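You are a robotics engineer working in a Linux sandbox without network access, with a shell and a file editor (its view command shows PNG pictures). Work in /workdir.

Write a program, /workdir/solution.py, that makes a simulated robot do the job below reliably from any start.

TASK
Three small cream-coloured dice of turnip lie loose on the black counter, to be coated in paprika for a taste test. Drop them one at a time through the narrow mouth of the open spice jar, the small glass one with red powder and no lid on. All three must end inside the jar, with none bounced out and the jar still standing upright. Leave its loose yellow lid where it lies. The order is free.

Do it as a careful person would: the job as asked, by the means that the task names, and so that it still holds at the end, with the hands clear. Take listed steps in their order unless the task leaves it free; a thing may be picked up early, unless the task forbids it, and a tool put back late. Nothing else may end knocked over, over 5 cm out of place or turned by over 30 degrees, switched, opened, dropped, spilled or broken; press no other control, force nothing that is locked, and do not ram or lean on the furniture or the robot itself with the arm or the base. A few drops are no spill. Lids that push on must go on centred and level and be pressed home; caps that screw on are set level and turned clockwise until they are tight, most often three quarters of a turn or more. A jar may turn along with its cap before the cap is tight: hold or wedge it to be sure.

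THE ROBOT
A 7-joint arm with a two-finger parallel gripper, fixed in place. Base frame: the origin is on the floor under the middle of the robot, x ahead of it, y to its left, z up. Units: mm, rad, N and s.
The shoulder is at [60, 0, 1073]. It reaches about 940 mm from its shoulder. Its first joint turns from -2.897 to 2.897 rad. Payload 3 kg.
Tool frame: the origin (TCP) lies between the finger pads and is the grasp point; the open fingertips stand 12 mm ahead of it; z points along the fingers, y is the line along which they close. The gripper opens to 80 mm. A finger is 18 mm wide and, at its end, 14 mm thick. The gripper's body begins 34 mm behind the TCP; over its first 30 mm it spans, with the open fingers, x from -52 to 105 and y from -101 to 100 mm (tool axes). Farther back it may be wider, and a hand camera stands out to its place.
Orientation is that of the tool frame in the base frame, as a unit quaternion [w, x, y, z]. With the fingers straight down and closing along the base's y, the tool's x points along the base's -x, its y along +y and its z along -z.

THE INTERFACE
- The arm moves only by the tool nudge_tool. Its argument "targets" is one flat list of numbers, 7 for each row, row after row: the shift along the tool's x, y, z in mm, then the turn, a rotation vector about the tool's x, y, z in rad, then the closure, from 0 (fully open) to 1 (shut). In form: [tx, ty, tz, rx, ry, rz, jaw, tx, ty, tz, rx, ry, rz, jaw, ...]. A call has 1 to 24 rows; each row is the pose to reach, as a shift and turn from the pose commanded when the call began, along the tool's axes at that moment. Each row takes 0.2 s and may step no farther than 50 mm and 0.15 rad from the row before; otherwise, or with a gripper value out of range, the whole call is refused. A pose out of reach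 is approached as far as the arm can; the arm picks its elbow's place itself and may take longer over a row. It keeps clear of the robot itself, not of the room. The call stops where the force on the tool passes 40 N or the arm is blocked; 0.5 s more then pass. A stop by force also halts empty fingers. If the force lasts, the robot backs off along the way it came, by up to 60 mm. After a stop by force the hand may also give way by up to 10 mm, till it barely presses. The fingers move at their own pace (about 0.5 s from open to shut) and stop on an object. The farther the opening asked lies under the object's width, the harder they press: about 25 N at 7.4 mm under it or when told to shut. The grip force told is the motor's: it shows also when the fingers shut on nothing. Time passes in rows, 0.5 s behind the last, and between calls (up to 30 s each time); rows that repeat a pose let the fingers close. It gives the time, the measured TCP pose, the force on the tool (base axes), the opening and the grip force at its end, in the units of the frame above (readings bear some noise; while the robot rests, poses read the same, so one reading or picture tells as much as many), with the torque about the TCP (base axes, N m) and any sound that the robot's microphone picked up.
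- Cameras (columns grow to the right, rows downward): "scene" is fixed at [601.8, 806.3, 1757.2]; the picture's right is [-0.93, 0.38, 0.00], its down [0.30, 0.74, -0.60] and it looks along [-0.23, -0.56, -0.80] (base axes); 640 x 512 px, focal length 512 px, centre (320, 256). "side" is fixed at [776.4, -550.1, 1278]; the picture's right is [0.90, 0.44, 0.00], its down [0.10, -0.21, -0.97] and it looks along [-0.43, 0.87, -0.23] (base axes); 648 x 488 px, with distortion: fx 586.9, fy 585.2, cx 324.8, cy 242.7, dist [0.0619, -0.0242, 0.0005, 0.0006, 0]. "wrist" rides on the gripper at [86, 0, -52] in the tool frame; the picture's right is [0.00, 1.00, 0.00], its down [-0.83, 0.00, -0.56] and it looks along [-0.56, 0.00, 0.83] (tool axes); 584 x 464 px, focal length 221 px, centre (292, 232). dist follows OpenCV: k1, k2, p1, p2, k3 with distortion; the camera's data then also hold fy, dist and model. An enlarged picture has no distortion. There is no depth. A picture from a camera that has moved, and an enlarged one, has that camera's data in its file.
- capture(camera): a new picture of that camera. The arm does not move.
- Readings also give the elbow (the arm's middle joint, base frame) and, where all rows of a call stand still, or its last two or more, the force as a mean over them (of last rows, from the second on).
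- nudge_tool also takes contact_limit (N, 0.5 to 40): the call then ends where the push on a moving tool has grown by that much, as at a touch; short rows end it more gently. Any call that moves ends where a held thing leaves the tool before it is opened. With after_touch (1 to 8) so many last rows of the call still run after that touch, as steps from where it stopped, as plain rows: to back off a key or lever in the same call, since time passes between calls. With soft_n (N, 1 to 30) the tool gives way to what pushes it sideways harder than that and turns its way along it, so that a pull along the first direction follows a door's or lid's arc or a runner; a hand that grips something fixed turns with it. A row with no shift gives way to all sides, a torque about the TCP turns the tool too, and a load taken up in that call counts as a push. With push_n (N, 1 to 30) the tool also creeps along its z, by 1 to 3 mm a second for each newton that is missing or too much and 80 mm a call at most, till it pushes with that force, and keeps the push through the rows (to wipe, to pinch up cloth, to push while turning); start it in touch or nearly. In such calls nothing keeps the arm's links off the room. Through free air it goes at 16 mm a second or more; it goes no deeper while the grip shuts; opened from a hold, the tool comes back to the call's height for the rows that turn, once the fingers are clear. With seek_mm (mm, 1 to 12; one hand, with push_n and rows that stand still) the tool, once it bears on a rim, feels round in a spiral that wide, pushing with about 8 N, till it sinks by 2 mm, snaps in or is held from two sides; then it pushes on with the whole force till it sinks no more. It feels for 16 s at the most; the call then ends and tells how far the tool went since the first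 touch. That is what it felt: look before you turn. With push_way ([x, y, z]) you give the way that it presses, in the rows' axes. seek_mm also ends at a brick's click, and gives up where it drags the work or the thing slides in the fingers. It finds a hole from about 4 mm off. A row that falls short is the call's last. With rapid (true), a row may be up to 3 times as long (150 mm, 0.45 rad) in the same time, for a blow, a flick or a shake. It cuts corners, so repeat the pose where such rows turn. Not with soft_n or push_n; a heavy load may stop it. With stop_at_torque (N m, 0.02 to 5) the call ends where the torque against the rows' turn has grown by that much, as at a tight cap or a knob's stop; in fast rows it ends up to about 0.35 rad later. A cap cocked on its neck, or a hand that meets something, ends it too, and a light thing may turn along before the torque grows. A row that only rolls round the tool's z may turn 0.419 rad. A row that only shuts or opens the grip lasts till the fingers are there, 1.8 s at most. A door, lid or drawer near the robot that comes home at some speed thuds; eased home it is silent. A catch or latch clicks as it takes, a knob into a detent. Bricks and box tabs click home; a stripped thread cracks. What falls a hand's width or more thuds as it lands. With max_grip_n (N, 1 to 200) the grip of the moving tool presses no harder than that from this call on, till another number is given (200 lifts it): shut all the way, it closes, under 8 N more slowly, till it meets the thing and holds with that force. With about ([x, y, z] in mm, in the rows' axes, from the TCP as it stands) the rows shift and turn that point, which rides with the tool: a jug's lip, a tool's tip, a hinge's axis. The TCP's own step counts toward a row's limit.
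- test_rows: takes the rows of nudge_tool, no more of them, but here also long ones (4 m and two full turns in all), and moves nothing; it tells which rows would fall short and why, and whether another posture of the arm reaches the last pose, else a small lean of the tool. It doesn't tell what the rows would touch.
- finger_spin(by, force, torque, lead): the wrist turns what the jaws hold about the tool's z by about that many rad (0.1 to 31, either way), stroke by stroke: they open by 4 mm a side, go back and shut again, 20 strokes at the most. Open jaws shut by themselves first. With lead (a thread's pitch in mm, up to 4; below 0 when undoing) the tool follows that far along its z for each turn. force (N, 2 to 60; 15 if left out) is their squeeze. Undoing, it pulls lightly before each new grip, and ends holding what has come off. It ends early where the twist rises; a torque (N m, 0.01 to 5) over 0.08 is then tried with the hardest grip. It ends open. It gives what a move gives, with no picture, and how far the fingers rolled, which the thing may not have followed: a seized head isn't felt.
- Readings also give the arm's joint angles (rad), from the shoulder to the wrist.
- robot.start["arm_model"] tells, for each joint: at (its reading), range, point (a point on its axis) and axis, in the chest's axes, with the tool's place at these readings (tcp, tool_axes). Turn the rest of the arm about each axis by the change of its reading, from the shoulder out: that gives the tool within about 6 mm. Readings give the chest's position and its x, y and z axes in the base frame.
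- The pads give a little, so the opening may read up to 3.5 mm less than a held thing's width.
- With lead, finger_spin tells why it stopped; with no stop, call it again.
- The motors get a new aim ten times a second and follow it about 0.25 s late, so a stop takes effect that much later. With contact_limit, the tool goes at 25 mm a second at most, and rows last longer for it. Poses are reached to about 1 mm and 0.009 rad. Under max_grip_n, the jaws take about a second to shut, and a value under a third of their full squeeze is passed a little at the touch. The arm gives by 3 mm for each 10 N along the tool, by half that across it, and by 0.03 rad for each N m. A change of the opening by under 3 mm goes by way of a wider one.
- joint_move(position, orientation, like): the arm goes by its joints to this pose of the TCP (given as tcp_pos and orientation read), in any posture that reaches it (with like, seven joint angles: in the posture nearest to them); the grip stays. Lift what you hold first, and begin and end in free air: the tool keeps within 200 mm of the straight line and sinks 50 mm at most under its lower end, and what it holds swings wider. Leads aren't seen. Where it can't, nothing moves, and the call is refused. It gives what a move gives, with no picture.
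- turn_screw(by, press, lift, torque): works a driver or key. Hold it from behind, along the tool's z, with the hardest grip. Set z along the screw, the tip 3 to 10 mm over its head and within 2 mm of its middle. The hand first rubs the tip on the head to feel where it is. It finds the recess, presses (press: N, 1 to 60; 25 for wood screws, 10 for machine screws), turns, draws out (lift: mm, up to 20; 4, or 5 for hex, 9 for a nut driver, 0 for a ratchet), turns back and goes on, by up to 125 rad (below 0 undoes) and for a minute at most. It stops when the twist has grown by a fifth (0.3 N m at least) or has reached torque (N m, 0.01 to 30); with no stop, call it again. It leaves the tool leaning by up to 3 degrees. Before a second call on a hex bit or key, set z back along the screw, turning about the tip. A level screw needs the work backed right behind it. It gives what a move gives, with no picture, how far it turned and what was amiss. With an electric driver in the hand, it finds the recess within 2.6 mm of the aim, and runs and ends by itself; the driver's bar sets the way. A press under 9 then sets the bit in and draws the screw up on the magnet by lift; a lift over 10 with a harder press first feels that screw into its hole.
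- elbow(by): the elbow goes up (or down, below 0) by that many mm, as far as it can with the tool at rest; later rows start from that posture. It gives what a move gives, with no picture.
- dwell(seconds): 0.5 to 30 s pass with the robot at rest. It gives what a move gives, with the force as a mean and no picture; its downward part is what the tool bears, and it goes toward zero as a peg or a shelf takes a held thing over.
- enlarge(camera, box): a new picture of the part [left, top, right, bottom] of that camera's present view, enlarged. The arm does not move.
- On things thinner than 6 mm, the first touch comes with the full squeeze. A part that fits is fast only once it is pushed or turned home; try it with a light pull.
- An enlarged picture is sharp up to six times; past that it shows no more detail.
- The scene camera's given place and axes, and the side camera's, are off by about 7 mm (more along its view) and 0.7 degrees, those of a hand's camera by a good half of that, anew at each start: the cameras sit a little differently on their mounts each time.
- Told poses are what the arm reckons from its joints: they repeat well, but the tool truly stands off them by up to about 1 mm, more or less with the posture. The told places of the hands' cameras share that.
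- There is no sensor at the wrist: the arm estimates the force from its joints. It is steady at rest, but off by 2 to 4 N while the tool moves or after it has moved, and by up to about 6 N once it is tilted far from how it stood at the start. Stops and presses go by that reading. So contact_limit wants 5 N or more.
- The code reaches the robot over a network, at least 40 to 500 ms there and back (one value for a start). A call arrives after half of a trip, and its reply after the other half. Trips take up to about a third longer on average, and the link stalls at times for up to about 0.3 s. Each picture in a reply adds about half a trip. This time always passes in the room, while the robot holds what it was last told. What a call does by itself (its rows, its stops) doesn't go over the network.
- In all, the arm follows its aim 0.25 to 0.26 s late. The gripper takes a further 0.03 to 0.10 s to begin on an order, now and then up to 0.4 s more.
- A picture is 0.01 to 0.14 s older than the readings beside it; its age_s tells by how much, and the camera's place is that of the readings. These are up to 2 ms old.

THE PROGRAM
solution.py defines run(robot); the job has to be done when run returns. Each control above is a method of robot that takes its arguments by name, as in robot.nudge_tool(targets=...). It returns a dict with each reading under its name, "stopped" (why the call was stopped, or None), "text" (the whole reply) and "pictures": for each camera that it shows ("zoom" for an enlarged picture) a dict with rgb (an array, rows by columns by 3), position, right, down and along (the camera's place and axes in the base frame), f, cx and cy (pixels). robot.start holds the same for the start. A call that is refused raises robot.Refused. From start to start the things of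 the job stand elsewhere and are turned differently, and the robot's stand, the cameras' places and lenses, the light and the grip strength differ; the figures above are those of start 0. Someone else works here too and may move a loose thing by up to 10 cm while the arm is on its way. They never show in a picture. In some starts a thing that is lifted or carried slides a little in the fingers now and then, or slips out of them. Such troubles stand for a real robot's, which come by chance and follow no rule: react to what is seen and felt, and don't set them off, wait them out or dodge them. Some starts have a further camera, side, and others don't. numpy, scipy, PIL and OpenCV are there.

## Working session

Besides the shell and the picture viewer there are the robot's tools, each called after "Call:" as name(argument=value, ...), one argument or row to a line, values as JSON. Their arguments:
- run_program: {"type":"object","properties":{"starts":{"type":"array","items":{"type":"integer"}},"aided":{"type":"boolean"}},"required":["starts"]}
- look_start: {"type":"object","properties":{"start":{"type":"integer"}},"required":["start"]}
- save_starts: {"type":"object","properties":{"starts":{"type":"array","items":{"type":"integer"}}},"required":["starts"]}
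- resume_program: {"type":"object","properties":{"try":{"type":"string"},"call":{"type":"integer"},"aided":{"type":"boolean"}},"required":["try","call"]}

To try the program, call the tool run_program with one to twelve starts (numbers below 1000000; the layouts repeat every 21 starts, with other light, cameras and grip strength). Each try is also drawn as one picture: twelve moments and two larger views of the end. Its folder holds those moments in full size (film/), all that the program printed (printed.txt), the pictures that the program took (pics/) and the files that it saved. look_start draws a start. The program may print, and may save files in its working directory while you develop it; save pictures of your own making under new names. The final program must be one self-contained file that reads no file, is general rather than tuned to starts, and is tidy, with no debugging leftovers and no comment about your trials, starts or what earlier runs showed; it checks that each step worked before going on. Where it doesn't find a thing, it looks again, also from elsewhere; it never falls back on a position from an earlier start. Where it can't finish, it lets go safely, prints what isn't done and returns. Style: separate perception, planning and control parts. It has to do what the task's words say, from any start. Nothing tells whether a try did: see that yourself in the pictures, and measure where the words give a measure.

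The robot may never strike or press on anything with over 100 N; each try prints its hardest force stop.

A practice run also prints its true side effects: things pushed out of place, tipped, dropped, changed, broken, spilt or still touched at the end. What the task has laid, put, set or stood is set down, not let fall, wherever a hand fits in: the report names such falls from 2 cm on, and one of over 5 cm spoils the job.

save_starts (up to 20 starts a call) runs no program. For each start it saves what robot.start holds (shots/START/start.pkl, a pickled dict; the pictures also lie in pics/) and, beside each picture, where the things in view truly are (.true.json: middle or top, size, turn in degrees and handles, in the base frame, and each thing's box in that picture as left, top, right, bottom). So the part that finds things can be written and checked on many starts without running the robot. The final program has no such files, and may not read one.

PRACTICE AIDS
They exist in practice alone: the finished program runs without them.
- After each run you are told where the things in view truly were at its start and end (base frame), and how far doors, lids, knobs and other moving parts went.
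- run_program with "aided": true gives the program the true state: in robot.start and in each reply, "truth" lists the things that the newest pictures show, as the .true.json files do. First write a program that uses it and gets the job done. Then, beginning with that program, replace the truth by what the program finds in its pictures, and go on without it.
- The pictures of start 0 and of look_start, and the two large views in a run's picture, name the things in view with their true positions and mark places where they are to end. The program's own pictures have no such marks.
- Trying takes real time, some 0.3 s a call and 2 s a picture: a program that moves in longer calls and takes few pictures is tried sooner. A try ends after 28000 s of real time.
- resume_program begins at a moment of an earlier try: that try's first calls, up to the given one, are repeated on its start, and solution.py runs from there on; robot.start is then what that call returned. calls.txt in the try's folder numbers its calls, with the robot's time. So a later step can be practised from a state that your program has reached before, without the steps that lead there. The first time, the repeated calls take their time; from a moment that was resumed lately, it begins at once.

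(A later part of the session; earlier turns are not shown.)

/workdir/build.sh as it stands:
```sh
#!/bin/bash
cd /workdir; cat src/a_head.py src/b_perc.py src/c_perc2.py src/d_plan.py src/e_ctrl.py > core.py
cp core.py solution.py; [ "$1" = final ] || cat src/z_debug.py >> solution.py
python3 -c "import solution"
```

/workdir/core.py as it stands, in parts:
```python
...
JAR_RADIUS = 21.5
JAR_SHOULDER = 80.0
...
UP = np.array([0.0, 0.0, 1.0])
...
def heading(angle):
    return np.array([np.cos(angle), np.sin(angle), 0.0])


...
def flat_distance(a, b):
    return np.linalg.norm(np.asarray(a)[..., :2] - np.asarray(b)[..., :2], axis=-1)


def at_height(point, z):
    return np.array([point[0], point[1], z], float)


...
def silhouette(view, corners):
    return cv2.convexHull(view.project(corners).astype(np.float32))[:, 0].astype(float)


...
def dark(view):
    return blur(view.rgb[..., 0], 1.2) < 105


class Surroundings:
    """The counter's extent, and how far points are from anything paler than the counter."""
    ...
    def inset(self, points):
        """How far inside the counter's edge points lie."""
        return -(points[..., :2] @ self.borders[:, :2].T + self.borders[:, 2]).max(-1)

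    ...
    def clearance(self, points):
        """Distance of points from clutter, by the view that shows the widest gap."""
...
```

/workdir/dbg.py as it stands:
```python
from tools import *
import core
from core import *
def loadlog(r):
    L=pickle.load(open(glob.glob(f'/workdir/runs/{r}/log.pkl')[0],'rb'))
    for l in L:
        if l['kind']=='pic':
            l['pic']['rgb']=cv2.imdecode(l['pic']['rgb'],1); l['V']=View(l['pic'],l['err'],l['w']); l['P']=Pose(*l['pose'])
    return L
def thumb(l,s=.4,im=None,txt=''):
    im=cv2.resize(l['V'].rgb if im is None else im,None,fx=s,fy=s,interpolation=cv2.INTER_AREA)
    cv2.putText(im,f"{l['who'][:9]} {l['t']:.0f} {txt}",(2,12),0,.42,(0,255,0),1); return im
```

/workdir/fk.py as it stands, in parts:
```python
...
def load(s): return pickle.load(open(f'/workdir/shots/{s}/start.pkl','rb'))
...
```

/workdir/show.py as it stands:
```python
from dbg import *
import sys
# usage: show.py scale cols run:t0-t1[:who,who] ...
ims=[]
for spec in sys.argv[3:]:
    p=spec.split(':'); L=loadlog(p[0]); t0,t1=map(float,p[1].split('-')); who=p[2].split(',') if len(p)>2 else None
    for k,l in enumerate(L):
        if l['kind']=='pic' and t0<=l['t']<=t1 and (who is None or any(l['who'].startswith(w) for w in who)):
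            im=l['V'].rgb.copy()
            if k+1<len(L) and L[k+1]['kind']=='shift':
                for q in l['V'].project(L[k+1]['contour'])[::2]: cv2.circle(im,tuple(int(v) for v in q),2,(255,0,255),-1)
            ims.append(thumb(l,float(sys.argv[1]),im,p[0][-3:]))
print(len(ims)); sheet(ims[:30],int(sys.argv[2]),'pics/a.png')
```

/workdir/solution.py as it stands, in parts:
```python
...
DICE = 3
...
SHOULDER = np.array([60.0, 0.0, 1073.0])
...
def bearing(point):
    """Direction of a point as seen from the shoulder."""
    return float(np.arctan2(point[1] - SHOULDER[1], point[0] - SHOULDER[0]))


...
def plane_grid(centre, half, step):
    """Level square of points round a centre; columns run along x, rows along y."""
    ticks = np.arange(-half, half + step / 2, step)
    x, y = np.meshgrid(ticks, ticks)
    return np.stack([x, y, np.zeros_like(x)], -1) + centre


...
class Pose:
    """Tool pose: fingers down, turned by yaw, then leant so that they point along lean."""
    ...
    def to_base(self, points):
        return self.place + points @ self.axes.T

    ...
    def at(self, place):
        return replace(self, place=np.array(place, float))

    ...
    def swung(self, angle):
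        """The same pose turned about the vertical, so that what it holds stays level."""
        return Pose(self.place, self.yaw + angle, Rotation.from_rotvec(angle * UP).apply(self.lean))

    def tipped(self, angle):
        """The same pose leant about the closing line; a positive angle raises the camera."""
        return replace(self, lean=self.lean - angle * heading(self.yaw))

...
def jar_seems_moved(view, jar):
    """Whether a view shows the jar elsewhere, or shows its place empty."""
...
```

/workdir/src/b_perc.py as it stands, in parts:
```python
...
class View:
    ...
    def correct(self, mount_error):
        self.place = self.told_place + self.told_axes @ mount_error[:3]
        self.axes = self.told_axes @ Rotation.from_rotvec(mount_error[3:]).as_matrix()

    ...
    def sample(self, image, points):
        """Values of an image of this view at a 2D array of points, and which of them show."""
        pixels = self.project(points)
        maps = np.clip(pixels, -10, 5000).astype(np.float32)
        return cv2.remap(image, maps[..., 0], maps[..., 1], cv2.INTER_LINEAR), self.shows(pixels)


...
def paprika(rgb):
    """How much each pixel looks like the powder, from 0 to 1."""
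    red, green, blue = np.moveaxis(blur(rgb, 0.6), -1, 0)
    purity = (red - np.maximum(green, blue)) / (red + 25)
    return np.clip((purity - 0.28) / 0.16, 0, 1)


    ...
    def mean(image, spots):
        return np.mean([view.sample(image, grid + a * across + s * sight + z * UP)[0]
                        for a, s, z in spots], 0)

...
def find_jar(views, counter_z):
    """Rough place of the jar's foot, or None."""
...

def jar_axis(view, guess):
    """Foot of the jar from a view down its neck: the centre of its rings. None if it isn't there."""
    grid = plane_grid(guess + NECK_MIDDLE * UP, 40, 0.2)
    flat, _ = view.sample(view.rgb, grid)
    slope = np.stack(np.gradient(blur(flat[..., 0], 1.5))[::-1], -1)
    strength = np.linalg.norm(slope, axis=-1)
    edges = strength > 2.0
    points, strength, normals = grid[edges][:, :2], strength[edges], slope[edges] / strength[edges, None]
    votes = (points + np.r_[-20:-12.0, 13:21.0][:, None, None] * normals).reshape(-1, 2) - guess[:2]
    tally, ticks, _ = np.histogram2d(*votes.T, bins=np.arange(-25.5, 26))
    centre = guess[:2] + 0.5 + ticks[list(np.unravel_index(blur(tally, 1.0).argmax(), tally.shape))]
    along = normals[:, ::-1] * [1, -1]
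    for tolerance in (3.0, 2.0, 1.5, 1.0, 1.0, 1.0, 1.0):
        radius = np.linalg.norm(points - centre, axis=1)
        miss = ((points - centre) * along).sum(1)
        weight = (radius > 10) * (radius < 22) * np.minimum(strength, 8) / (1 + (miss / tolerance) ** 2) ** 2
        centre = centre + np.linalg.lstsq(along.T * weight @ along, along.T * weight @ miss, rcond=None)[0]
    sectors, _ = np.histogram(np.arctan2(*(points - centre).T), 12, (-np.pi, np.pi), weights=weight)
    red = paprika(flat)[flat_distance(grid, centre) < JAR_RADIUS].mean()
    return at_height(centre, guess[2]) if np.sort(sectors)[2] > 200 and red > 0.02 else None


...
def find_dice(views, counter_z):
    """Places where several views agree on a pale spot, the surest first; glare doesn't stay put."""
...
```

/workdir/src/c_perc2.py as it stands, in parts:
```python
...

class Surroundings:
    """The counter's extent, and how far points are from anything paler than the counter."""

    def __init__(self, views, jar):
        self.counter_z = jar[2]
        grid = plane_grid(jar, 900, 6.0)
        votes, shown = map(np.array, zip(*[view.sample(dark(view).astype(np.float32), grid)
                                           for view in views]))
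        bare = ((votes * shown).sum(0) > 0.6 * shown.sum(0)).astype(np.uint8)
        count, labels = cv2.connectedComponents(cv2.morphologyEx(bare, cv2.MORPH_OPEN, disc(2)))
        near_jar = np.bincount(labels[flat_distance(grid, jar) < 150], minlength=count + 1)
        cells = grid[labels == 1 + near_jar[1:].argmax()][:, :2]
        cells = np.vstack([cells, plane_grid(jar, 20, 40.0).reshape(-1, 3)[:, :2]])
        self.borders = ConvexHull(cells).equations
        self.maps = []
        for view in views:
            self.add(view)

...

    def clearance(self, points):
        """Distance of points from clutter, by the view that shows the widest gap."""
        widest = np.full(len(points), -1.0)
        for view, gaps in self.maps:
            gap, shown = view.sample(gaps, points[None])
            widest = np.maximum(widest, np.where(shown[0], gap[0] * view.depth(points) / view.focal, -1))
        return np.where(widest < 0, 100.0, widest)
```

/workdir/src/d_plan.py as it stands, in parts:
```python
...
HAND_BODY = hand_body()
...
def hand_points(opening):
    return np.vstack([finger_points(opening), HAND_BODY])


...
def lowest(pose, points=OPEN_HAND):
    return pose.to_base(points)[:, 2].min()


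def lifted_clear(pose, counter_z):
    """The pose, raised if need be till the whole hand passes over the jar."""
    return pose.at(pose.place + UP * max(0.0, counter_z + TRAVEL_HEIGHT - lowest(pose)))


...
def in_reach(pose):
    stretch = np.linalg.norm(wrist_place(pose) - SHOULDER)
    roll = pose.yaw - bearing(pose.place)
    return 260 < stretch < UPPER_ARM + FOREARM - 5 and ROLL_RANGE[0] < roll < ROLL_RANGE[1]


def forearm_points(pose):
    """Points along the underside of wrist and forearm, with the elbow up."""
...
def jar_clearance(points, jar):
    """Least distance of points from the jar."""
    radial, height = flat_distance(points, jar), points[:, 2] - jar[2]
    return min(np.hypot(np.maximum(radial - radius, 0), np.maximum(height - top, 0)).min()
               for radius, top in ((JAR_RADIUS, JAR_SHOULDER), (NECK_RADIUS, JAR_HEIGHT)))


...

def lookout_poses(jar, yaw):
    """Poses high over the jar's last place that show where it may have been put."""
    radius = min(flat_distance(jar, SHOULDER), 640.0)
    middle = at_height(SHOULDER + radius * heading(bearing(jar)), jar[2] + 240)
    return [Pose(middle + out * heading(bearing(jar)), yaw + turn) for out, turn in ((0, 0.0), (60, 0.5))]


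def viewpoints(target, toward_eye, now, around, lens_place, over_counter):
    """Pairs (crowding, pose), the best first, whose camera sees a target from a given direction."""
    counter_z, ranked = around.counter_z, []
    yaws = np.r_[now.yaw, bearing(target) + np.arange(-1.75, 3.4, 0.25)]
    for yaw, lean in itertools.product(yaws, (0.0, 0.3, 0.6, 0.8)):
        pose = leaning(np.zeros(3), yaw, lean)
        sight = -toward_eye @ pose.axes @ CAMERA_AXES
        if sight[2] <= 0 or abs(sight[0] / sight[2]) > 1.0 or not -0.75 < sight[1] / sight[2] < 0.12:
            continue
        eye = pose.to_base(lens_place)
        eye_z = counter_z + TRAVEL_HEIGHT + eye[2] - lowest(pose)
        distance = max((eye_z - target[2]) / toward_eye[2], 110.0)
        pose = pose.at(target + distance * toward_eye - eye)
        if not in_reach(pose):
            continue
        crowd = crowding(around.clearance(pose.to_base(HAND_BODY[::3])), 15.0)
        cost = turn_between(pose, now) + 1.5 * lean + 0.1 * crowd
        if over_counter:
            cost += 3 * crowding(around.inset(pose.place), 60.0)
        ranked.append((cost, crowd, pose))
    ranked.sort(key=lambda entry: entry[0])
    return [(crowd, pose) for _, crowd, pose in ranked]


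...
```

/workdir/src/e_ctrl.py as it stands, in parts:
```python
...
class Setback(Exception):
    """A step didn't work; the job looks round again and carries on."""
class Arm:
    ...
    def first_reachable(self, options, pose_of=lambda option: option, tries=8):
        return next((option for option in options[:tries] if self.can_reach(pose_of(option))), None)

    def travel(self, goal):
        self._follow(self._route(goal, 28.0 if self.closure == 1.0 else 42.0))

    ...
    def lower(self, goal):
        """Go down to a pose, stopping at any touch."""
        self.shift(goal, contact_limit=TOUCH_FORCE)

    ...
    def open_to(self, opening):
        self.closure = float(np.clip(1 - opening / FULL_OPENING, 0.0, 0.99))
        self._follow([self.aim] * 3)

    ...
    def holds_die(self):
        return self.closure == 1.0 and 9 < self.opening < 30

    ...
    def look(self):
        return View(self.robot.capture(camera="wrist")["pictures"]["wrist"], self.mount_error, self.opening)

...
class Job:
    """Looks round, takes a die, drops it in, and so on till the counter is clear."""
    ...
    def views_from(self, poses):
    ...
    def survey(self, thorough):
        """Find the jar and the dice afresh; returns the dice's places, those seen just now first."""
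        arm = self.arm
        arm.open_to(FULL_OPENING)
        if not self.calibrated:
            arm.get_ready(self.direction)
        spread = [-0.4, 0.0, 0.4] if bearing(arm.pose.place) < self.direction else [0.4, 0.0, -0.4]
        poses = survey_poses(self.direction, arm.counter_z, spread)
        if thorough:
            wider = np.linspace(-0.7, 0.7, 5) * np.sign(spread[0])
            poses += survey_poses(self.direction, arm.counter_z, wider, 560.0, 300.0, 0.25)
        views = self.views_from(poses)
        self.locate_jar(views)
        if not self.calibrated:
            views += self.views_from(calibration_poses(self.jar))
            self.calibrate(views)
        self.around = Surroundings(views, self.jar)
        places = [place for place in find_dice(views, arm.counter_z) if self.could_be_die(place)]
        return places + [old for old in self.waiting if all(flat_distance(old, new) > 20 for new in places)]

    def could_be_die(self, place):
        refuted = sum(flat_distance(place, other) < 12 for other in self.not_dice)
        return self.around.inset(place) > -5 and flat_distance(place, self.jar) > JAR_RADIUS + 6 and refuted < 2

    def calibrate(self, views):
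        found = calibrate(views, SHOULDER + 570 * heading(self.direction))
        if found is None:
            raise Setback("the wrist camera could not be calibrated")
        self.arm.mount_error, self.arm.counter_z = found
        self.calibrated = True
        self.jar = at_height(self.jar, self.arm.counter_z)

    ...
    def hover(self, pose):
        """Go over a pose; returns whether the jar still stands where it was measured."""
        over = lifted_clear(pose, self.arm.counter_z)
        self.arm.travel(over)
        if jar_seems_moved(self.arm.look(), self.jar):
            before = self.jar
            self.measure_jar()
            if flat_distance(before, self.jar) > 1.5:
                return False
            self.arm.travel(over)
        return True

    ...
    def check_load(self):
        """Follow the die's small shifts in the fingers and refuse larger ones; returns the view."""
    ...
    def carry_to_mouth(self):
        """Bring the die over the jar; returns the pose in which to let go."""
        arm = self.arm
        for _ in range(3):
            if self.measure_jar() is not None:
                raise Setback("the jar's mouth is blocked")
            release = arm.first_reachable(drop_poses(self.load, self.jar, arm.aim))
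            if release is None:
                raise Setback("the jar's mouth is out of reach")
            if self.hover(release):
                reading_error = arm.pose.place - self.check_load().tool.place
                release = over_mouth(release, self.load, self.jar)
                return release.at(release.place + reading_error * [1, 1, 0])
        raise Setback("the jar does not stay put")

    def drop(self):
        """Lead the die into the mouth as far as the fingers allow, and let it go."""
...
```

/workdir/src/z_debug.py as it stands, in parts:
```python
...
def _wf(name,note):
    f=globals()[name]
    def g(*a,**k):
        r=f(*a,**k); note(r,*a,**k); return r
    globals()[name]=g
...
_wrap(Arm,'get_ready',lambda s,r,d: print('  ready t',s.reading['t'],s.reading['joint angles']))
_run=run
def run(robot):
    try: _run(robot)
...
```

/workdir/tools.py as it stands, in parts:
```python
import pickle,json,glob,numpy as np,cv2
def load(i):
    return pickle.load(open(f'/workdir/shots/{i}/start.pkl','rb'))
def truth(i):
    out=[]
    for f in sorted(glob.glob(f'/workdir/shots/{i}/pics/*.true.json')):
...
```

View /workdir/pics/a.png

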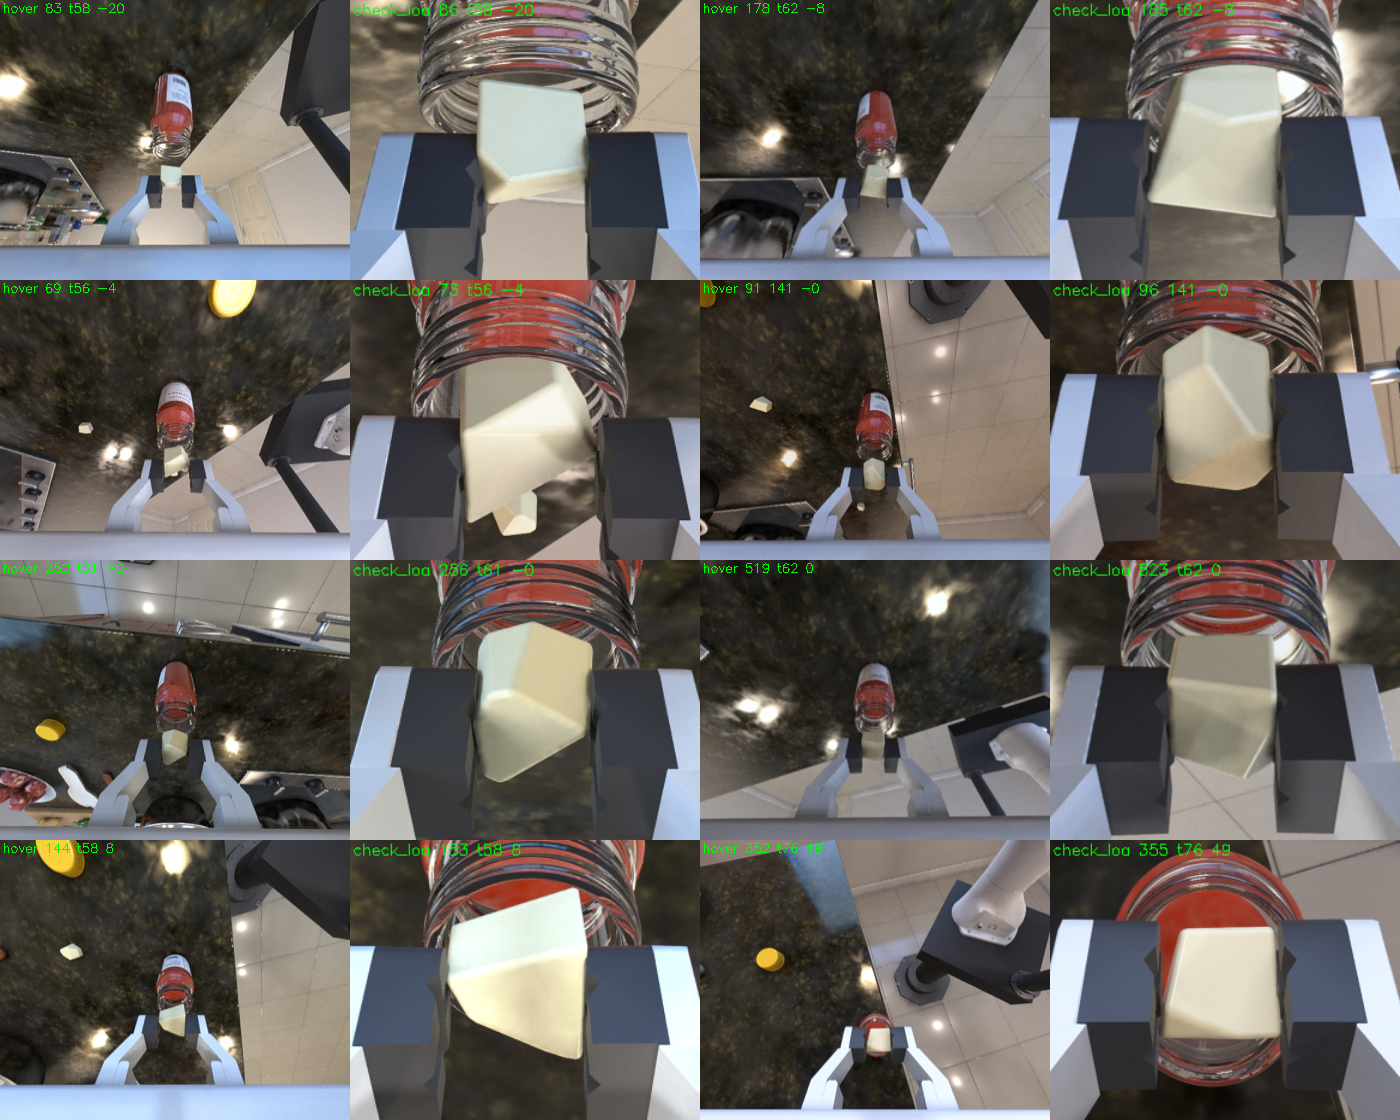

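```bash
cd /workdir && python3 - <<'E'
import re
p='src/b_perc.py'; s=open(p).read()
s=s.replace('''def jar_axis(view, guess):''','''def powder_shows(view, jar):
    """Whether any red shows, past the hand, where the jar should be."""
    body = np.array([jar + JAR_RADIUS * heading(angle) + z * UP
                     for angle in np.arange(0, 6.2, 0.4) for z in (0, JAR_SHOULDER)])
    mask = cv2.fillConvexPoly(np.zeros(view.rgb.shape[:2], np.uint8), silhouette(view, body).astype(int), 1)
    return paprika(view.rgb)[mask > 0].mean() > 0.02


def jar_axis(view, guess):''')
open(p,'w').write(s)
E
./build.sh; cat > t_rel2.py <<'E'
from dbg import *
import sys,os
def share(view,jar):
    body = np.array([jar + JAR_RADIUS * heading(angle) + z * UP for angle in np.arange(0, 6.2, 0.4) for z in (0, JAR_SHOULDER)])
    mask = cv2.fillConvexPoly(np.zeros(view.rgb.shape[:2], np.uint8), silhouette(view, body).astype(int), 1)
    return paprika(view.rgb)[mask > 0].mean()
rows=[]
for r in sorted(os.listdir('runs')):
    if r[:3] not in ('012','013','022','028'): continue
    try: L=loadlog(r)
    except Exception as e: continue
    for k,l in enumerate(L):
        if l['kind']=='moved' and L[k-1]['closure']==1:
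            h=L[k-1]; lean=np.degrees(-h['P'].lean@heading(h['P'].yaw))
            rows.append((round(share(h['V'],l['jar']),2),round(lean),r[-3:],bool(l['r']),powder_shows(h['V'],l['jar'])))
rows.sort(); print(len(rows)); print(rows[:14]); print([r for r in rows if r[3]])
E
python3 t_rel2.py
```

```text
83
[(np.float32(0.07), 49, 't47', False, np.True_), (np.float32(0.07), 49, 't52', False, np.True_), (np.float32(0.11), 49, 't73', False, np.True_), (np.float32(0.12), 44, 't53', False, np.True_), (np.float32(0.15), 49, 't76', False, np.True_), (np.float32(0.23), 34, 't49', False, np.True_), (np.float32(0.29), 0, 't62', False, np.True_), (np.float32(0.3), -8, 't61', False, np.True_), (np.float32(0.3), 0, 't42', False, np.True_), (np.float32(0.3), 0, 't55', False, np.True_), (np.float32(0.3), 4, 't55', False, np.True_), (np.float32(0.31), -20, 't45', False, np.True_), (np.float32(0.31), -10, 't54', False, np.True_), (np.float32(0.31), -8, 't48', False, np.True_)]
[]
```

```bash
cd /workdir && python3 - <<'E'
p='src/e_ctrl.py'; s=open(p).read()
s=s.replace('''        self.check_load()
        self.mouth_clear = False
''','''        self.check_load()
        self.mouth_clear = False
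        view = arm.look()
        if jar_seems_moved(view, self.jar) or not powder_shows(view, self.jar):
            raise Setback("the jar is no longer under the hand")
''')
open(p,'w').write(s)
E
./build.sh
cat >> solution.py <<'E'

# ---- fault injection: the program's belief about where things are is shifted
_N=dict(carry=0,pick=0,drop=0)
_dp=drop_poses
def drop_poses(load,jar,now):
    _N['carry']+=1
    if _N['carry']==1:
        print('  INJECT jar belief off by 70 after measuring'); jar+=np.array([-40.,57.,0])
    if _N['carry']==3:
        print('  INJECT jar belief off by 25 after measuring'); jar+=np.array([20.,15.,0])
    return _dp(load,jar,now)
_pick=Job.pick
def _p(self,place):
    _N['pick']+=1
    if _N['pick']==1:
        print('  INJECT die belief off by 60'); place=place+np.array([-42.,42.,0])
    if _N['pick']==4:
        print('  INJECT jar belief off by 95 before pick'); self.jar=self.jar+np.array([67.,-67.,0])
    return _pick(self,place)
Job.pick=_p
E
python3 -c "import solution"
```

```text
(no output)
```

Call:
run_program(
  starts=[42,47],
)

```text
start 42: the program ran to its end; ended at 468 s after 409 calls; force stops 0; side effects: none; picture: runs/029_start42/film.png
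truly, at the start (base frame, mm): turnip chunk middle [643.0, 538.0, 918.0], turned -46.0 degrees; paprika jar middle [555.0, 206.0, 960.0], turned 19.0 degrees; turnip chunk middle [434.0, 578.0, 917.0], turned -77.0 degrees; turnip chunk middle [554.0, 6.0, 918.0], turned -170.0 degrees; lid middle [580.0, 100.0, 919.0], turned -90.0 degrees; lamb piece middle [776.0, -74.0, 952.0], turned -88.0 degrees; lamb piece middle [755.0, -49.0, 932.0], turned -120.0 degrees; lamb piece middle [754.0, -101.0, 933.0], turned -60.0 degrees
truly, at the end (base frame, mm): turnip chunk middle [549.0, 209.0, 922.0], turned -113.0 degrees; paprika jar middle [555.0, 206.0, 960.0], turned 19.0 degrees; turnip chunk middle [563.0, 202.0, 926.0], turned -97.0 degrees; turnip chunk middle [548.0, 204.0, 941.0], turned -119.0 degrees
truly, parts that move: top utensil unit drawer slides from 0 (shut) to 475 (open) mm: 0 at the start, 0 to 0 on the way, 0 at the end; front right knob turns from 0 (shut) to 240 (open) degrees: 0 at the start, 0 to 0 on the way, 0 at the end; back right knob turns from 0 (shut) to 240 (open) degrees: 0 at the start, 0 to 0 on the way, 0 at the end; oven temperature dial turns from 0 (shut) to 260 (open) degrees: 0 at the start, 0 to 0 on the way, 0 at the end; warming knob turns from 0 (shut) to 240 (open) degrees: 0 at the start, 0 to 0 on the way, 0 at the end; second utensil unit drawer slides from 0 (shut) to 475 (open) mm: 0 at the start, 0 to 0 on the way, 0 at the end
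s 114
  grip w 17.1 F 9.2 roll 129 lean 10 tip 4.7 t 93.3
  shift [0.17 0.3  0.24] match 0.92 w 17.1
  INJECT jar belief off by 70 after measuring
  jar seems moved
  shift [-0.64 -0.9  -0.9 ] match 0.82 w 17.1
setback: the die has shifted in the fingers
  survey t 138.9 jar [554. 206.] [[556.0, 5.0], [533.0, 356.0], [433.0, 579.0], [760.0, -70.0], [801.0, -136.0], [758.0, -43.0]]
  carve 4 ([534.6, 356.1], 24.6)
  carve 5 ([534.6, 356.1], 24.6)
  marks 120
  grip w 17.1 F 7.9 roll -51 lean 0 tip 4.1 t 173.7
  shift [-0.17 -0.4  -0.24] match 0.91 w 17.1
  INJECT jar belief off by 25 after measuring
  jar seems moved
  shift [ 0.34 -0.    0.49] match 0.97 w 17.1
  tip 0 risk 0.0 0.0 depth 2.1
  settle [-0.13  0.06  0.36] t 190.2
  settle [ 0.03 -0.21  0.03] t 191.2
  shift [ 0. -0.  0.] match 0.94 w 17.1
1 of 3 dice are in the jar
  survey t 205.4 jar [555. 206.] [[556.0, 5.0], [801.0, -136.0], [433.0, 578.0], [760.0, -70.0], [758.0, -43.0]]
  INJECT jar belief off by 95 before pick
setback: a close look shows no die there
  survey t 233.5 jar [555. 205.] [[555.0, 5.0], [760.0, -69.0], [433.0, 579.0], [758.0, -43.0]]
setback: a close look shows no die there
  survey t 262.2 jar [555. 206.] [[556.0, 5.0], [433.0, 579.0], [758.0, -43.0]]
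  carve 4 ([433.4, 579.9], 24.2)
  carve 5 ([433.4, 579.9], 24.2)
  marks 120
  grip w 15.3 F 7.9 roll 77 lean 0 tip 3.7 t 302.1
  shift [-0.17  0.7  -0.25] match 0.98 w 15.3
  shift [ 0. -0.  0.] match 0.95 w 15.0
  tip 0 risk 0.0 0.0 depth 1.6
  settle [ 0.18  0.16 -0.41] t 312.0
  settle [ 0.11  0.1  -0.47] t 312.9
  shift [ 0.06 -0.    0.08] match 0.93 w 15.0
2 of 3 dice are in the jar
  survey t 327.2 jar [555. 206.] [[556.0, 5.0], [760.0, -68.0], [758.0, -43.0]]
  carve 4 ([555.2, 6.6], 25.9)
  carve 5 ([555.4, 6.5], 25.8)
  marks 120
  grip w 18.9 F 4.5 roll 37 lean 0 tip 8.4 t 362.8
  shift [0.12 0.2  0.16] match 0.97 w 18.9
  shift [-0.12  0.1  -0.16] match 0.98 w 18.9
  tip -4 risk 0.62 0.15 depth 5.8
  settle [ 0.04  0.2  -0.21] t 371.5
  settle [-0.02  0.22  0.39] t 372.4
  shift [ 0.05 -0.1   0.08] match 0.9 w 18.9
3 of 3 dice are in the jar
  survey t 386.7 jar [555. 206.] [[760.0, -69.0], [758.0, -43.0]]
setback: a close look shows no die there
  survey t 412.5 jar [555. 206.] [[801.0, -136.0], [758.0, -43.0]]
setback: a close look shows no die there
  survey t 440.0 jar [555. 206.] [[758.0, -43.0]]
setback: a close look shows no die there
  survey t 465.1 jar [555. 206.] []
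done: all three dice are in the jar

start 47: the program ran to its end; ended at 421 s after 292 calls; force stops 0; side effects: none; picture: runs/029_start47/film.png
truly, at the start (base frame, mm): turnip chunk middle [56.0, 755.0, 918.0], turned 173.0 degrees; paprika jar middle [268.0, 632.0, 960.0], turned -19.0 degrees; turnip chunk middle [114.0, 831.0, 917.0], turned -9.0 degrees; turnip chunk middle [356.0, 394.0, 918.0], turned -111.0 degrees
truly, at the end (base frame, mm): turnip chunk middle [268.0, 633.0, 922.0], turned -164.0 degrees; paprika jar middle [268.0, 632.0, 960.0], turned -19.0 degrees; turnip chunk middle [277.0, 687.0, 919.0], turned 162.0 degrees; turnip chunk middle [267.0, 623.0, 932.0], turned -58.0 degrees; lid middle [481.0, 481.0, 919.0], turned -45.0 degrees
truly, parts that move: top utensil unit drawer slides from 0 (shut) to 475 (open) mm: 0 at the start, 0 to 0 on the way, 0 at the end; front right knob turns from 0 (shut) to 240 (open) degrees: 0 at the start, 0 to 0 on the way, 0 at the end; back right knob turns from 0 (shut) to 240 (open) degrees: 0 at the start, 0 to 0 on the way, 0 at the end; oven temperature dial turns from 0 (shut) to 260 (open) degrees: 0 at the start, 0 to 0 on the way, 0 at the end; second utensil unit drawer slides from 0 (shut) to 475 (open) mm: 0 at the start, 0 to 0 on the way, 0 at the end; warming knob turns from 0 (shut) to 240 (open) degrees: 0 at the start, 0 to 0 on the way, 0 at the end; store cupboard door turns from 0 (shut) to 108 (open) degrees: 0 at the start, 0 to 0 on the way, 0 at the end
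  ready t 6.1 [1.183, -0.15, 0.014, 1.698, 0.005, 1.6, 0.002]
  cal [ 2.1  3.4 -1.7] [0.15 0.21 0.47] 910.57
  survey t 36.3 jar [270. 630.] [[359.0, 395.0], [57.0, 755.0], [114.0, 829.0]]
  INJECT die belief off by 60
setback: a close look shows no die there
  survey t 71.4 jar [268. 631.] [[359.0, 396.0], [57.0, 754.0], [113.0, 830.0]]
  carve 4 ([56.2, 755.6], 24.5)
  marks 85
  grip w 17.3 F 3.9 roll 121 lean 0 tip 6.2 t 116.2
  shift [-0.25 -0.5  -0.3 ] match 0.95 w 17.3
  INJECT jar belief off by 70 after measuring
  jar seems moved
  shift [0.06 0.   0.08] match 0.94 w 17.3
  tip 0 risk 0.0 0.0 depth 4.2
  settle [-0.05 -0.13 -0.15] t 144.3
  settle [ 0.05 -0.33 -0.22] t 145.6
  shift [ 0. -0.  0.] match 0.95 w 17.3
1 of 3 dice are in the jar
  survey t 167.4 jar [269. 631.] [[359.0, 396.0], [114.0, 830.0]]
  carve 4 ([112.4, 831.9], 24.3)
  carve 5 ([112.5, 831.6], 23.9)
  marks 109
  grip w 15.1 F 7.2 roll 117 lean 49 tip 4.3 t 212.8
  shift [ 0.  -0.4  0. ] match 0.97 w 15.1
  INJECT jar belief off by 25 after measuring
  shift [-0.   0.1 -0. ] match 0.95 w 15.1
  tip 0 risk 0.0 0.0 depth 2.3
  settle [0.06 0.02 0.19] t 225.9
  settle [ 1.42  0.39 -1.21] t 227.2
  shift [ 0. -0.  0.] match 0.95 w 15.1
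2 of 3 dice are in the jar
  survey t 251.0 jar [268. 631.] [[359.0, 395.0]]
  INJECT jar belief off by 95 before pick
  carve 4 ([357.6, 396.1], 26.4)
  jar seems moved
setback: the jar has been moved
  survey t 302.8 jar [268. 631.] [[359.0, 395.0], [737.0, 490.0]]
setback: a close look shows no die there
  survey t 343.4 jar [268. 631.] [[359.0, 396.0]]
  carve 4 ([357.6, 396.2], 26.3)
  carve 5 ([357.6, 396.2], 26.3)
  marks 120
  grip w 18.9 F 4.2 roll 45 lean 0 tip 7.9 t 384.1
  shift [0.06 1.   0.07] match 0.99 w 18.9
  shift [-0.06  0.2  -0.08] match 0.91 w 18.9
  tip -8 risk 1.08 0.16 depth 6.1
  settle [-0.05  0.15 -0.12] t 397.8
  settle [-0.18 -0.23  0.11] t 399.0
  shift [ 0. -0.  0.] match 0.94 w 18.9
3 of 3 dice are in the jar
  survey t 417.4 jar [268. 631.] []
done: all three dice are in the jar
```

```bash
cd /workdir && python3 show.py 0.6 4 029_start47:215-252 029_start47:405-425
```

```text
13
```

View /workdir/pics/a.png

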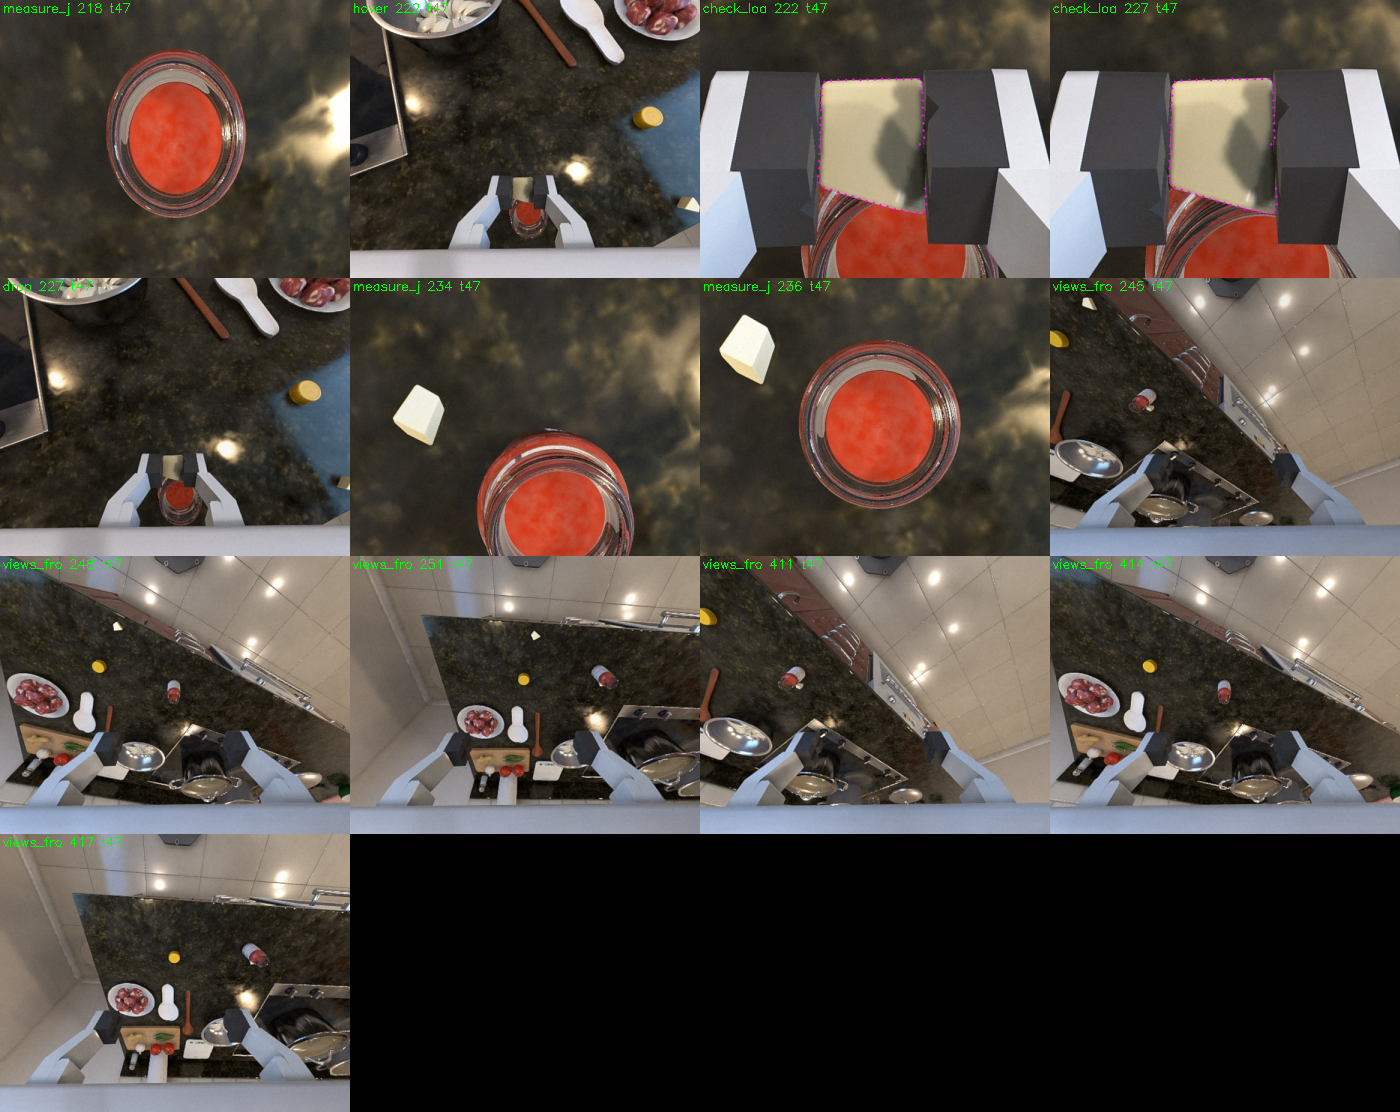

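```bash
cd /workdir && python3 - <<'E'
p='src/b_perc.py'; s=open(p).read()
a=s.index('def powder_shows'); b=s.index('def jar_axis(view')
s=s[:a]+'''def stray_red(view, jar):
    """The share of the red round the jar's place that lies outside its outline; 1 if there is no red."""
    def red_within(radius):
        body = np.array([jar + radius * heading(angle) + z * UP
                         for angle in np.arange(0, 6.2, 0.4) for z in (0, JAR_SHOULDER)])
        outline = silhouette(view, body).round().astype(int)
        return red[cv2.fillConvexPoly(np.zeros(red.shape, np.uint8), outline, 1) > 0].sum()

    red = paprika(view.rgb)
    return 1 - red_within(JAR_RADIUS + 2) / (red_within(JAR_RADIUS + 25) + 20)


'''+s[b:]
open(p,'w').write(s)
E
./build.sh; cat > t_rel2.py <<'E'
from dbg import *
import sys,os
rows=[]
for r in sorted(os.listdir('runs')):
    if r[:3] not in ('012','013','022','028'): continue
    try: L=loadlog(r)
    except Exception as e: continue
    for k,l in enumerate(L):
        if l['kind']=='moved' and L[k-1]['closure']==1:
            h=L[k-1]; lean=np.degrees(-h['P'].lean@heading(h['P'].yaw))
            V=h['V']; j=l['jar']
            rows.append((lean,stray_red(V,j),[[stray_red(V,j+d*heading(h['P'].yaw+a*np.pi/4)) for a in range(8)] for d in (10,18,25,40,70)],[[jar_seems_moved(V,j+d*heading(h['P'].yaw+a*np.pi/4)) for a in range(8)] for d in (10,18,25,40,70)]))
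lean=np.array([r[0] for r in rows]); s0=np.array([r[1] for r in rows]); S=np.array([r[2] for r in rows]); M=np.array([r[3] for r in rows])
np.set_printoptions(precision=2,suppress=True,linewidth=150)
print('in place',np.sort(s0)[::-1][:12],lean[np.argsort(-s0)[:12]].round(), np.median(s0))
for name,m in (('low',lean<25),('steep',lean>=25)):
    print(name,m.sum()); print(np.percentile(S[m],10,axis=0)); print('detected');print(((S[m]>0.1)|M[m]).mean(0))
E
python3 t_rel2.py
```

```text
in place [0.08 0.07 0.05 0.04 0.03 0.02 0.01 0.01 0.01 0.01 0.01 0.01] [49. 49. 44. 49. 49. 34.  4.  8.  4. 10.  0. -0.] 0.009351015
low 76
[[0.01 0.06 0.07 0.02 0.01 0.02 0.07 0.05]
 [0.02 0.16 0.24 0.12 0.03 0.13 0.24 0.14]
 [0.05 0.31 0.47 0.28 0.08 0.28 0.43 0.25]
 [0.18 0.61 0.85 0.67 0.38 0.71 0.84 0.5 ]
 [0.5  0.89 1.   1.   0.96 1.   1.   0.88]]
detected
[[0.   0.55 0.74 0.11 0.12 0.08 0.54 0.28]
 [0.41 1.   1.   1.   0.88 1.   1.   1.  ]
 [0.82 1.   1.   1.   1.   1.   1.   1.  ]
 [1.   1.   1.   1.   1.   1.   1.   1.  ]
 [1.   1.   1.   1.   1.   1.   1.   1.  ]]
steep 7
[[0.14 0.15 0.15 0.07 0.02 0.07 0.13 0.13]
 [0.34 0.36 0.39 0.23 0.05 0.13 0.32 0.3 ]
 [0.43 0.54 0.61 0.38 0.11 0.27 0.5  0.47]
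 [0.54 0.72 0.85 0.81 0.78 0.76 0.78 0.72]
 [1.   1.   1.   1.   1.   1.   1.   1.  ]]
detected
[[0.86 1.   1.   0.57 0.29 0.57 1.   1.  ]
 [1.   1.   1.   1.   0.57 1.   1.   1.  ]
 [1.   1.   1.   1.   0.86 1.   1.   1.  ]
 [1.   1.   1.   1.   1.   1.   1.   1.  ]
 [1.   1.   1.   1.   1.   1.   1.   1.  ]]
```

```bash
cd /workdir && cat > t_false.py <<'E'
from dbg import *
import sys,os
T=[];F=[]
for r in sorted(os.listdir('runs')):
    if r[:3] not in ('012','013','022','028','029'): continue
    try: L=loadlog(r)
    except Exception as e: continue
    dice=[l['centre'] for l in L if l['kind']=='die']
    P=[l for l in L if l['kind']=='pic']
    if not dice: continue
    err=P[-1]['err']; z=P[-1]['z']
    groups=[];cur=[]
    for l in P:
        if l['who']=='views_from': l['V'].correct(err); cur.append(l['V'])
        elif cur: groups.append(cur); cur=[]
    if cur: groups.append(cur)
    for g in groups:
        for views in ([g] if len(g) in (3,7,8,12) else [g[i:i+3] for i in range(0,len(g),3)]):
            if len(views)<3: continue
            jar=find_jar(views,z)
            if jar is None: continue
            A=Surroundings(views,jar)
            for p in find_dice(views,z):
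                if A.inset(p)<-5 or flat_distance(p,jar)<28: continue
                ring=np.array([[at_height(p,z)+rr*heading(a) for a in np.arange(0,6.28,.2)] for rr in (22,30,38,46,54)])
                votes,shown=map(np.array,zip(*[v.sample(dark(v).astype(np.float32),ring) for v in views]))
                bare=((votes*shown).sum(0)>0.6*shown.sum(0))|(A.inset(ring)<8)
                cl=A.clearance(ring.reshape(-1,3))
                rec=(round(float(bare.mean()),2),round(float((cl>4).mean()),2),r[-3:],p[:2].round().tolist(),round(float(flat_distance(p,jar))))
                (T if min(flat_distance(p,d) for d in dice)<15 else F).append(rec)
T.sort();F.sort()
print(len(T),T[:10]);print(sorted(T,key=lambda e:e[1])[:6]);print(len(F));[print(f) for f in F]
E
python3 t_false.py
```

```text
215 [(0.68, 0.72, 't76', [153.0, 863.0], 370), (0.69, 0.74, 't76', [152.0, 863.0], 370), (0.69, 0.77, 't76', [152.0, 863.0], 370), (0.7, 0.76, 't76', [153.0, 863.0], 370), (0.72, 0.79, 't76', [152.0, 863.0], 375), (0.72, 1.0, 't55', [386.0, 323.0], 264), (0.86, 0.97, 't62', [522.0, 617.0], 280), (0.88, 0.93, 't53', [106.0, 565.0], 54), (0.88, 0.93, 't53', [106.0, 565.0], 56), (0.88, 1.0, 't55', [387.0, 322.0], 263)]
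[(0.68, 0.72, 't76', [153.0, 863.0], 370), (0.69, 0.74, 't76', [152.0, 863.0], 370), (0.7, 0.76, 't76', [153.0, 863.0], 370), (0.69, 0.77, 't76', [152.0, 863.0], 370), (0.72, 0.79, 't76', [152.0, 863.0], 375), (0.93, 0.92, 't42', [640.0, 537.0], 338)]
42
(0.03, 0.1, 't48', [666.0, 469.0], 494)
(0.04, 0.09, 't42', [800.0, -137.0], 421)
(0.04, 0.11, 't48', [666.0, 469.0], 494)
(0.05, 0.12, 't42', [800.0, -137.0], 421)
(0.05, 0.13, 't50', [704.0, 506.0], 518)
(0.05, 0.14, 't42', [801.0, -137.0], 421)
(0.05, 0.14, 't42', [801.0, -136.0], 420)
(0.06, 0.11, 't42', [801.0, -136.0], 425)
(0.06, 0.14, 't42', [800.0, -137.0], 425)
(0.06, 0.14, 't42', [801.0, -136.0], 420)
(0.06, 0.14, 't42', [801.0, -136.0], 421)
(0.06, 0.15, 't42', [801.0, -136.0], 424)
(0.09, 0.14, 't56', [660.0, 491.0], 355)
(0.09, 0.19, 't56', [659.0, 491.0], 354)
(0.11, 0.17, 't42', [760.0, -69.0], 346)
(0.11, 0.19, 't42', [760.0, -68.0], 346)
(0.12, 0.12, 't42', [760.0, -69.0], 343)
(0.12, 0.15, 't42', [760.0, -70.0], 343)
(0.12, 0.16, 't42', [760.0, -68.0], 342)
(0.12, 0.18, 't42', [761.0, -70.0], 343)
(0.12, 0.23, 't42', [760.0, -70.0], 343)
(0.12, 0.41, 't42', [799.0, -129.0], 415)
(0.14, 0.16, 't47', [737.0, 490.0], 489)
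(0.14, 0.38, 't42', [759.0, -70.0], 342)
(0.15, 0.14, 't42', [760.0, -69.0], 347)
(0.15, 0.22, 't42', [760.0, -70.0], 343)
(0.15, 0.23, 't42', [760.0, -69.0], 343)
(0.16, 0.17, 't42', [760.0, -69.0], 342)
(0.17, 0.18, 't42', [760.0, -69.0], 343)
(0.18, 0.28, 't42', [760.0, -69.0], 346)
(0.19, 0.22, 't54', [663.0, 490.0], 451)
(0.2, 0.35, 't42', [759.0, -72.0], 345)
(0.22, 0.26, 't44', [736.0, 491.0], 457)
(0.25, 0.28, 't44', [736.0, 491.0], 456)
(0.31, 0.47, 't42', [758.0, -43.0], 320)
(0.66, 0.68, 't55', [153.0, 862.0], 369)
(0.66, 0.74, 't55', [153.0, 861.0], 368)
(0.66, 0.76, 't55', [153.0, 861.0], 373)
(0.67, 0.71, 't55', [153.0, 862.0], 368)
(0.68, 0.71, 't55', [153.0, 862.0], 368)
(0.68, 0.74, 't55', [152.0, 862.0], 369)
(0.97, 1.0, '141', [239.0, 433.0], 138)
```

```bash
cd /workdir && python3 - <<'E'
p='src/c_perc2.py'; s=open(p).read()
s=s.replace('''class Surroundings:
''','''def mostly_dark(views, grid):
    """Which points of a grid look like the counter in most of the views that show them."""
    votes, shown = map(np.array, zip(*[view.sample(dark(view).astype(np.float32), grid) for view in views]))
    return (votes * shown).sum(0) > 0.6 * shown.sum(0)


class Surroundings:
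''')
s=s.replace('''        votes, shown = map(np.array, zip(*[view.sample(dark(view).astype(np.float32), grid)
                                           for view in views]))
        bare = ((votes * shown).sum(0) > 0.6 * shown.sum(0)).astype(np.uint8)
''','''        bare = mostly_dark(views, grid).astype(np.uint8)
''')
s=s.replace('''    def clearance(self, points):''','''    def lies_loose(self, place):
        """Whether a place is on the counter with much bare surface round it, not amid other things."""
        grid = plane_grid(at_height(place, self.counter_z), 54, 4.0)
        ring = abs(flat_distance(grid, place) - 38) < 16
        bare = mostly_dark([view for view, _ in self.maps], grid) | (self.inset(grid) < 8)
        return self.inset(place) > -5 and bare[ring].mean() > 0.4

    def clearance(self, points):''')
open(p,'w').write(s)

p='src/d_plan.py'; s=open(p).read()
a=s.index('def lookout_poses'); b=s.index('def viewpoints')
s=s[:a]+'''def high_over(jar):
    radius = min(flat_distance(jar, SHOULDER), 640.0)
    return at_height(SHOULDER + radius * heading(bearing(jar)), jar[2] + 240)


def lookout_poses(jar, yaw):
    """Poses that show where the jar may have been put."""
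    return [Pose(high_over(jar) + out * heading(bearing(jar)), yaw + turn)
            for out, turn in ((0, 0.0), (60, 0.5))]


def circling_poses(jar):
    """Poses that show the counter that the jar hides from the robot's side."""
    return [Pose(high_over(jar), bearing(jar) + roll) for roll in (-1.5, 1.5, 3.0)]


'''+s[b:]
open(p,'w').write(s)

p='src/e_ctrl.py'; s=open(p).read()
s=s.replace('''            self.calibrate(views)
''','''            self.calibrate(views)
        if thorough or self.inside >= DICE:
            views += self.views_from(circling_poses(self.jar))
''')
s=s.replace('''        return self.around.inset(place) > -5 and flat_distance(place, self.jar) > JAR_RADIUS + 6 and refuted < 2
''','''        return refuted < 2 and flat_distance(place, self.jar) > JAR_RADIUS + 6 and self.around.lies_loose(place)
''')
s=s.replace('''        if jar_seems_moved(self.arm.look(), self.jar):
''','''        view = self.arm.look()
        if jar_seems_moved(view, self.jar) or (self.arm.holds_die() and stray_red(view, self.jar) > 0.1):
''')
s=s.replace('''        view = arm.look()
        if jar_seems_moved(view, self.jar) or not powder_shows(view, self.jar):
''','''        if stray_red(arm.look(), self.jar) > 0.5:
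''')
open(p,'w').write(s)
p='src/z_debug.py'; s=open(p).read()
s=s.replace("_run=run\n","_wf('stray_red',lambda r,*a: r>0.04 and print('  stray',round(float(r),2)))\n_run=run\n")
open(p,'w').write(s)
E
./build.sh
cat >> solution.py <<'E'

# ---- fault injection
_N=dict(carry=0,drop=0)
_dp=drop_poses
def drop_poses(load,jar,now):
    lean=-load.level.lean@heading(load.level.yaw)
    if lean>0.5 and not _N['carry']:
        _N['carry']=1; print('  INJECT jar belief off by 25 after measuring'); jar+=np.array([20.,15.,0])
    return _dp(load,jar,now)
_drop=Job.drop
def _d(self):
    if self.inside==2 and not _N['drop']:
        _N['drop']=1; print('  INJECT die laid behind the jar and counted')
        arm=self.arm; level=self.load.level
        spot=self.jar+40*heading(bearing(self.jar))
        pose=level.swung(bearing(spot)+2.6-level.yaw); pose=pose.at(at_height(spot,level.place[2]))
        for d in (40,50,60,70,80):
            spot=self.jar+d*heading(bearing(self.jar))
            opts=[level.swung(bearing(spot)+r-level.yaw).tipped(t).at(at_height(spot,level.place[2]+3)) for t in (0,.3,-.3,.6,.8,-.6) for r in np.arange(-1.7,3.3,.2)]
            opts=[p for p in opts if in_reach(p) and jar_clearance(np.vstack([p.to_base(hand_points(34.)),forearm_points(p)]),self.jar)>6 and lowest(p,HAND_BODY)>arm.counter_z+8]
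            pose=arm.first_reachable(opts)
            if pose is not None: break
        print('  laid at',d); arm.travel(lifted_clear(pose,arm.counter_z)); arm.lower(pose); arm.open_to(arm.opening+10); self.inside+=1; return
    return _drop(self)
Job.drop=_d
E
python3 -c "import solution"
```

```text
(no output)
```

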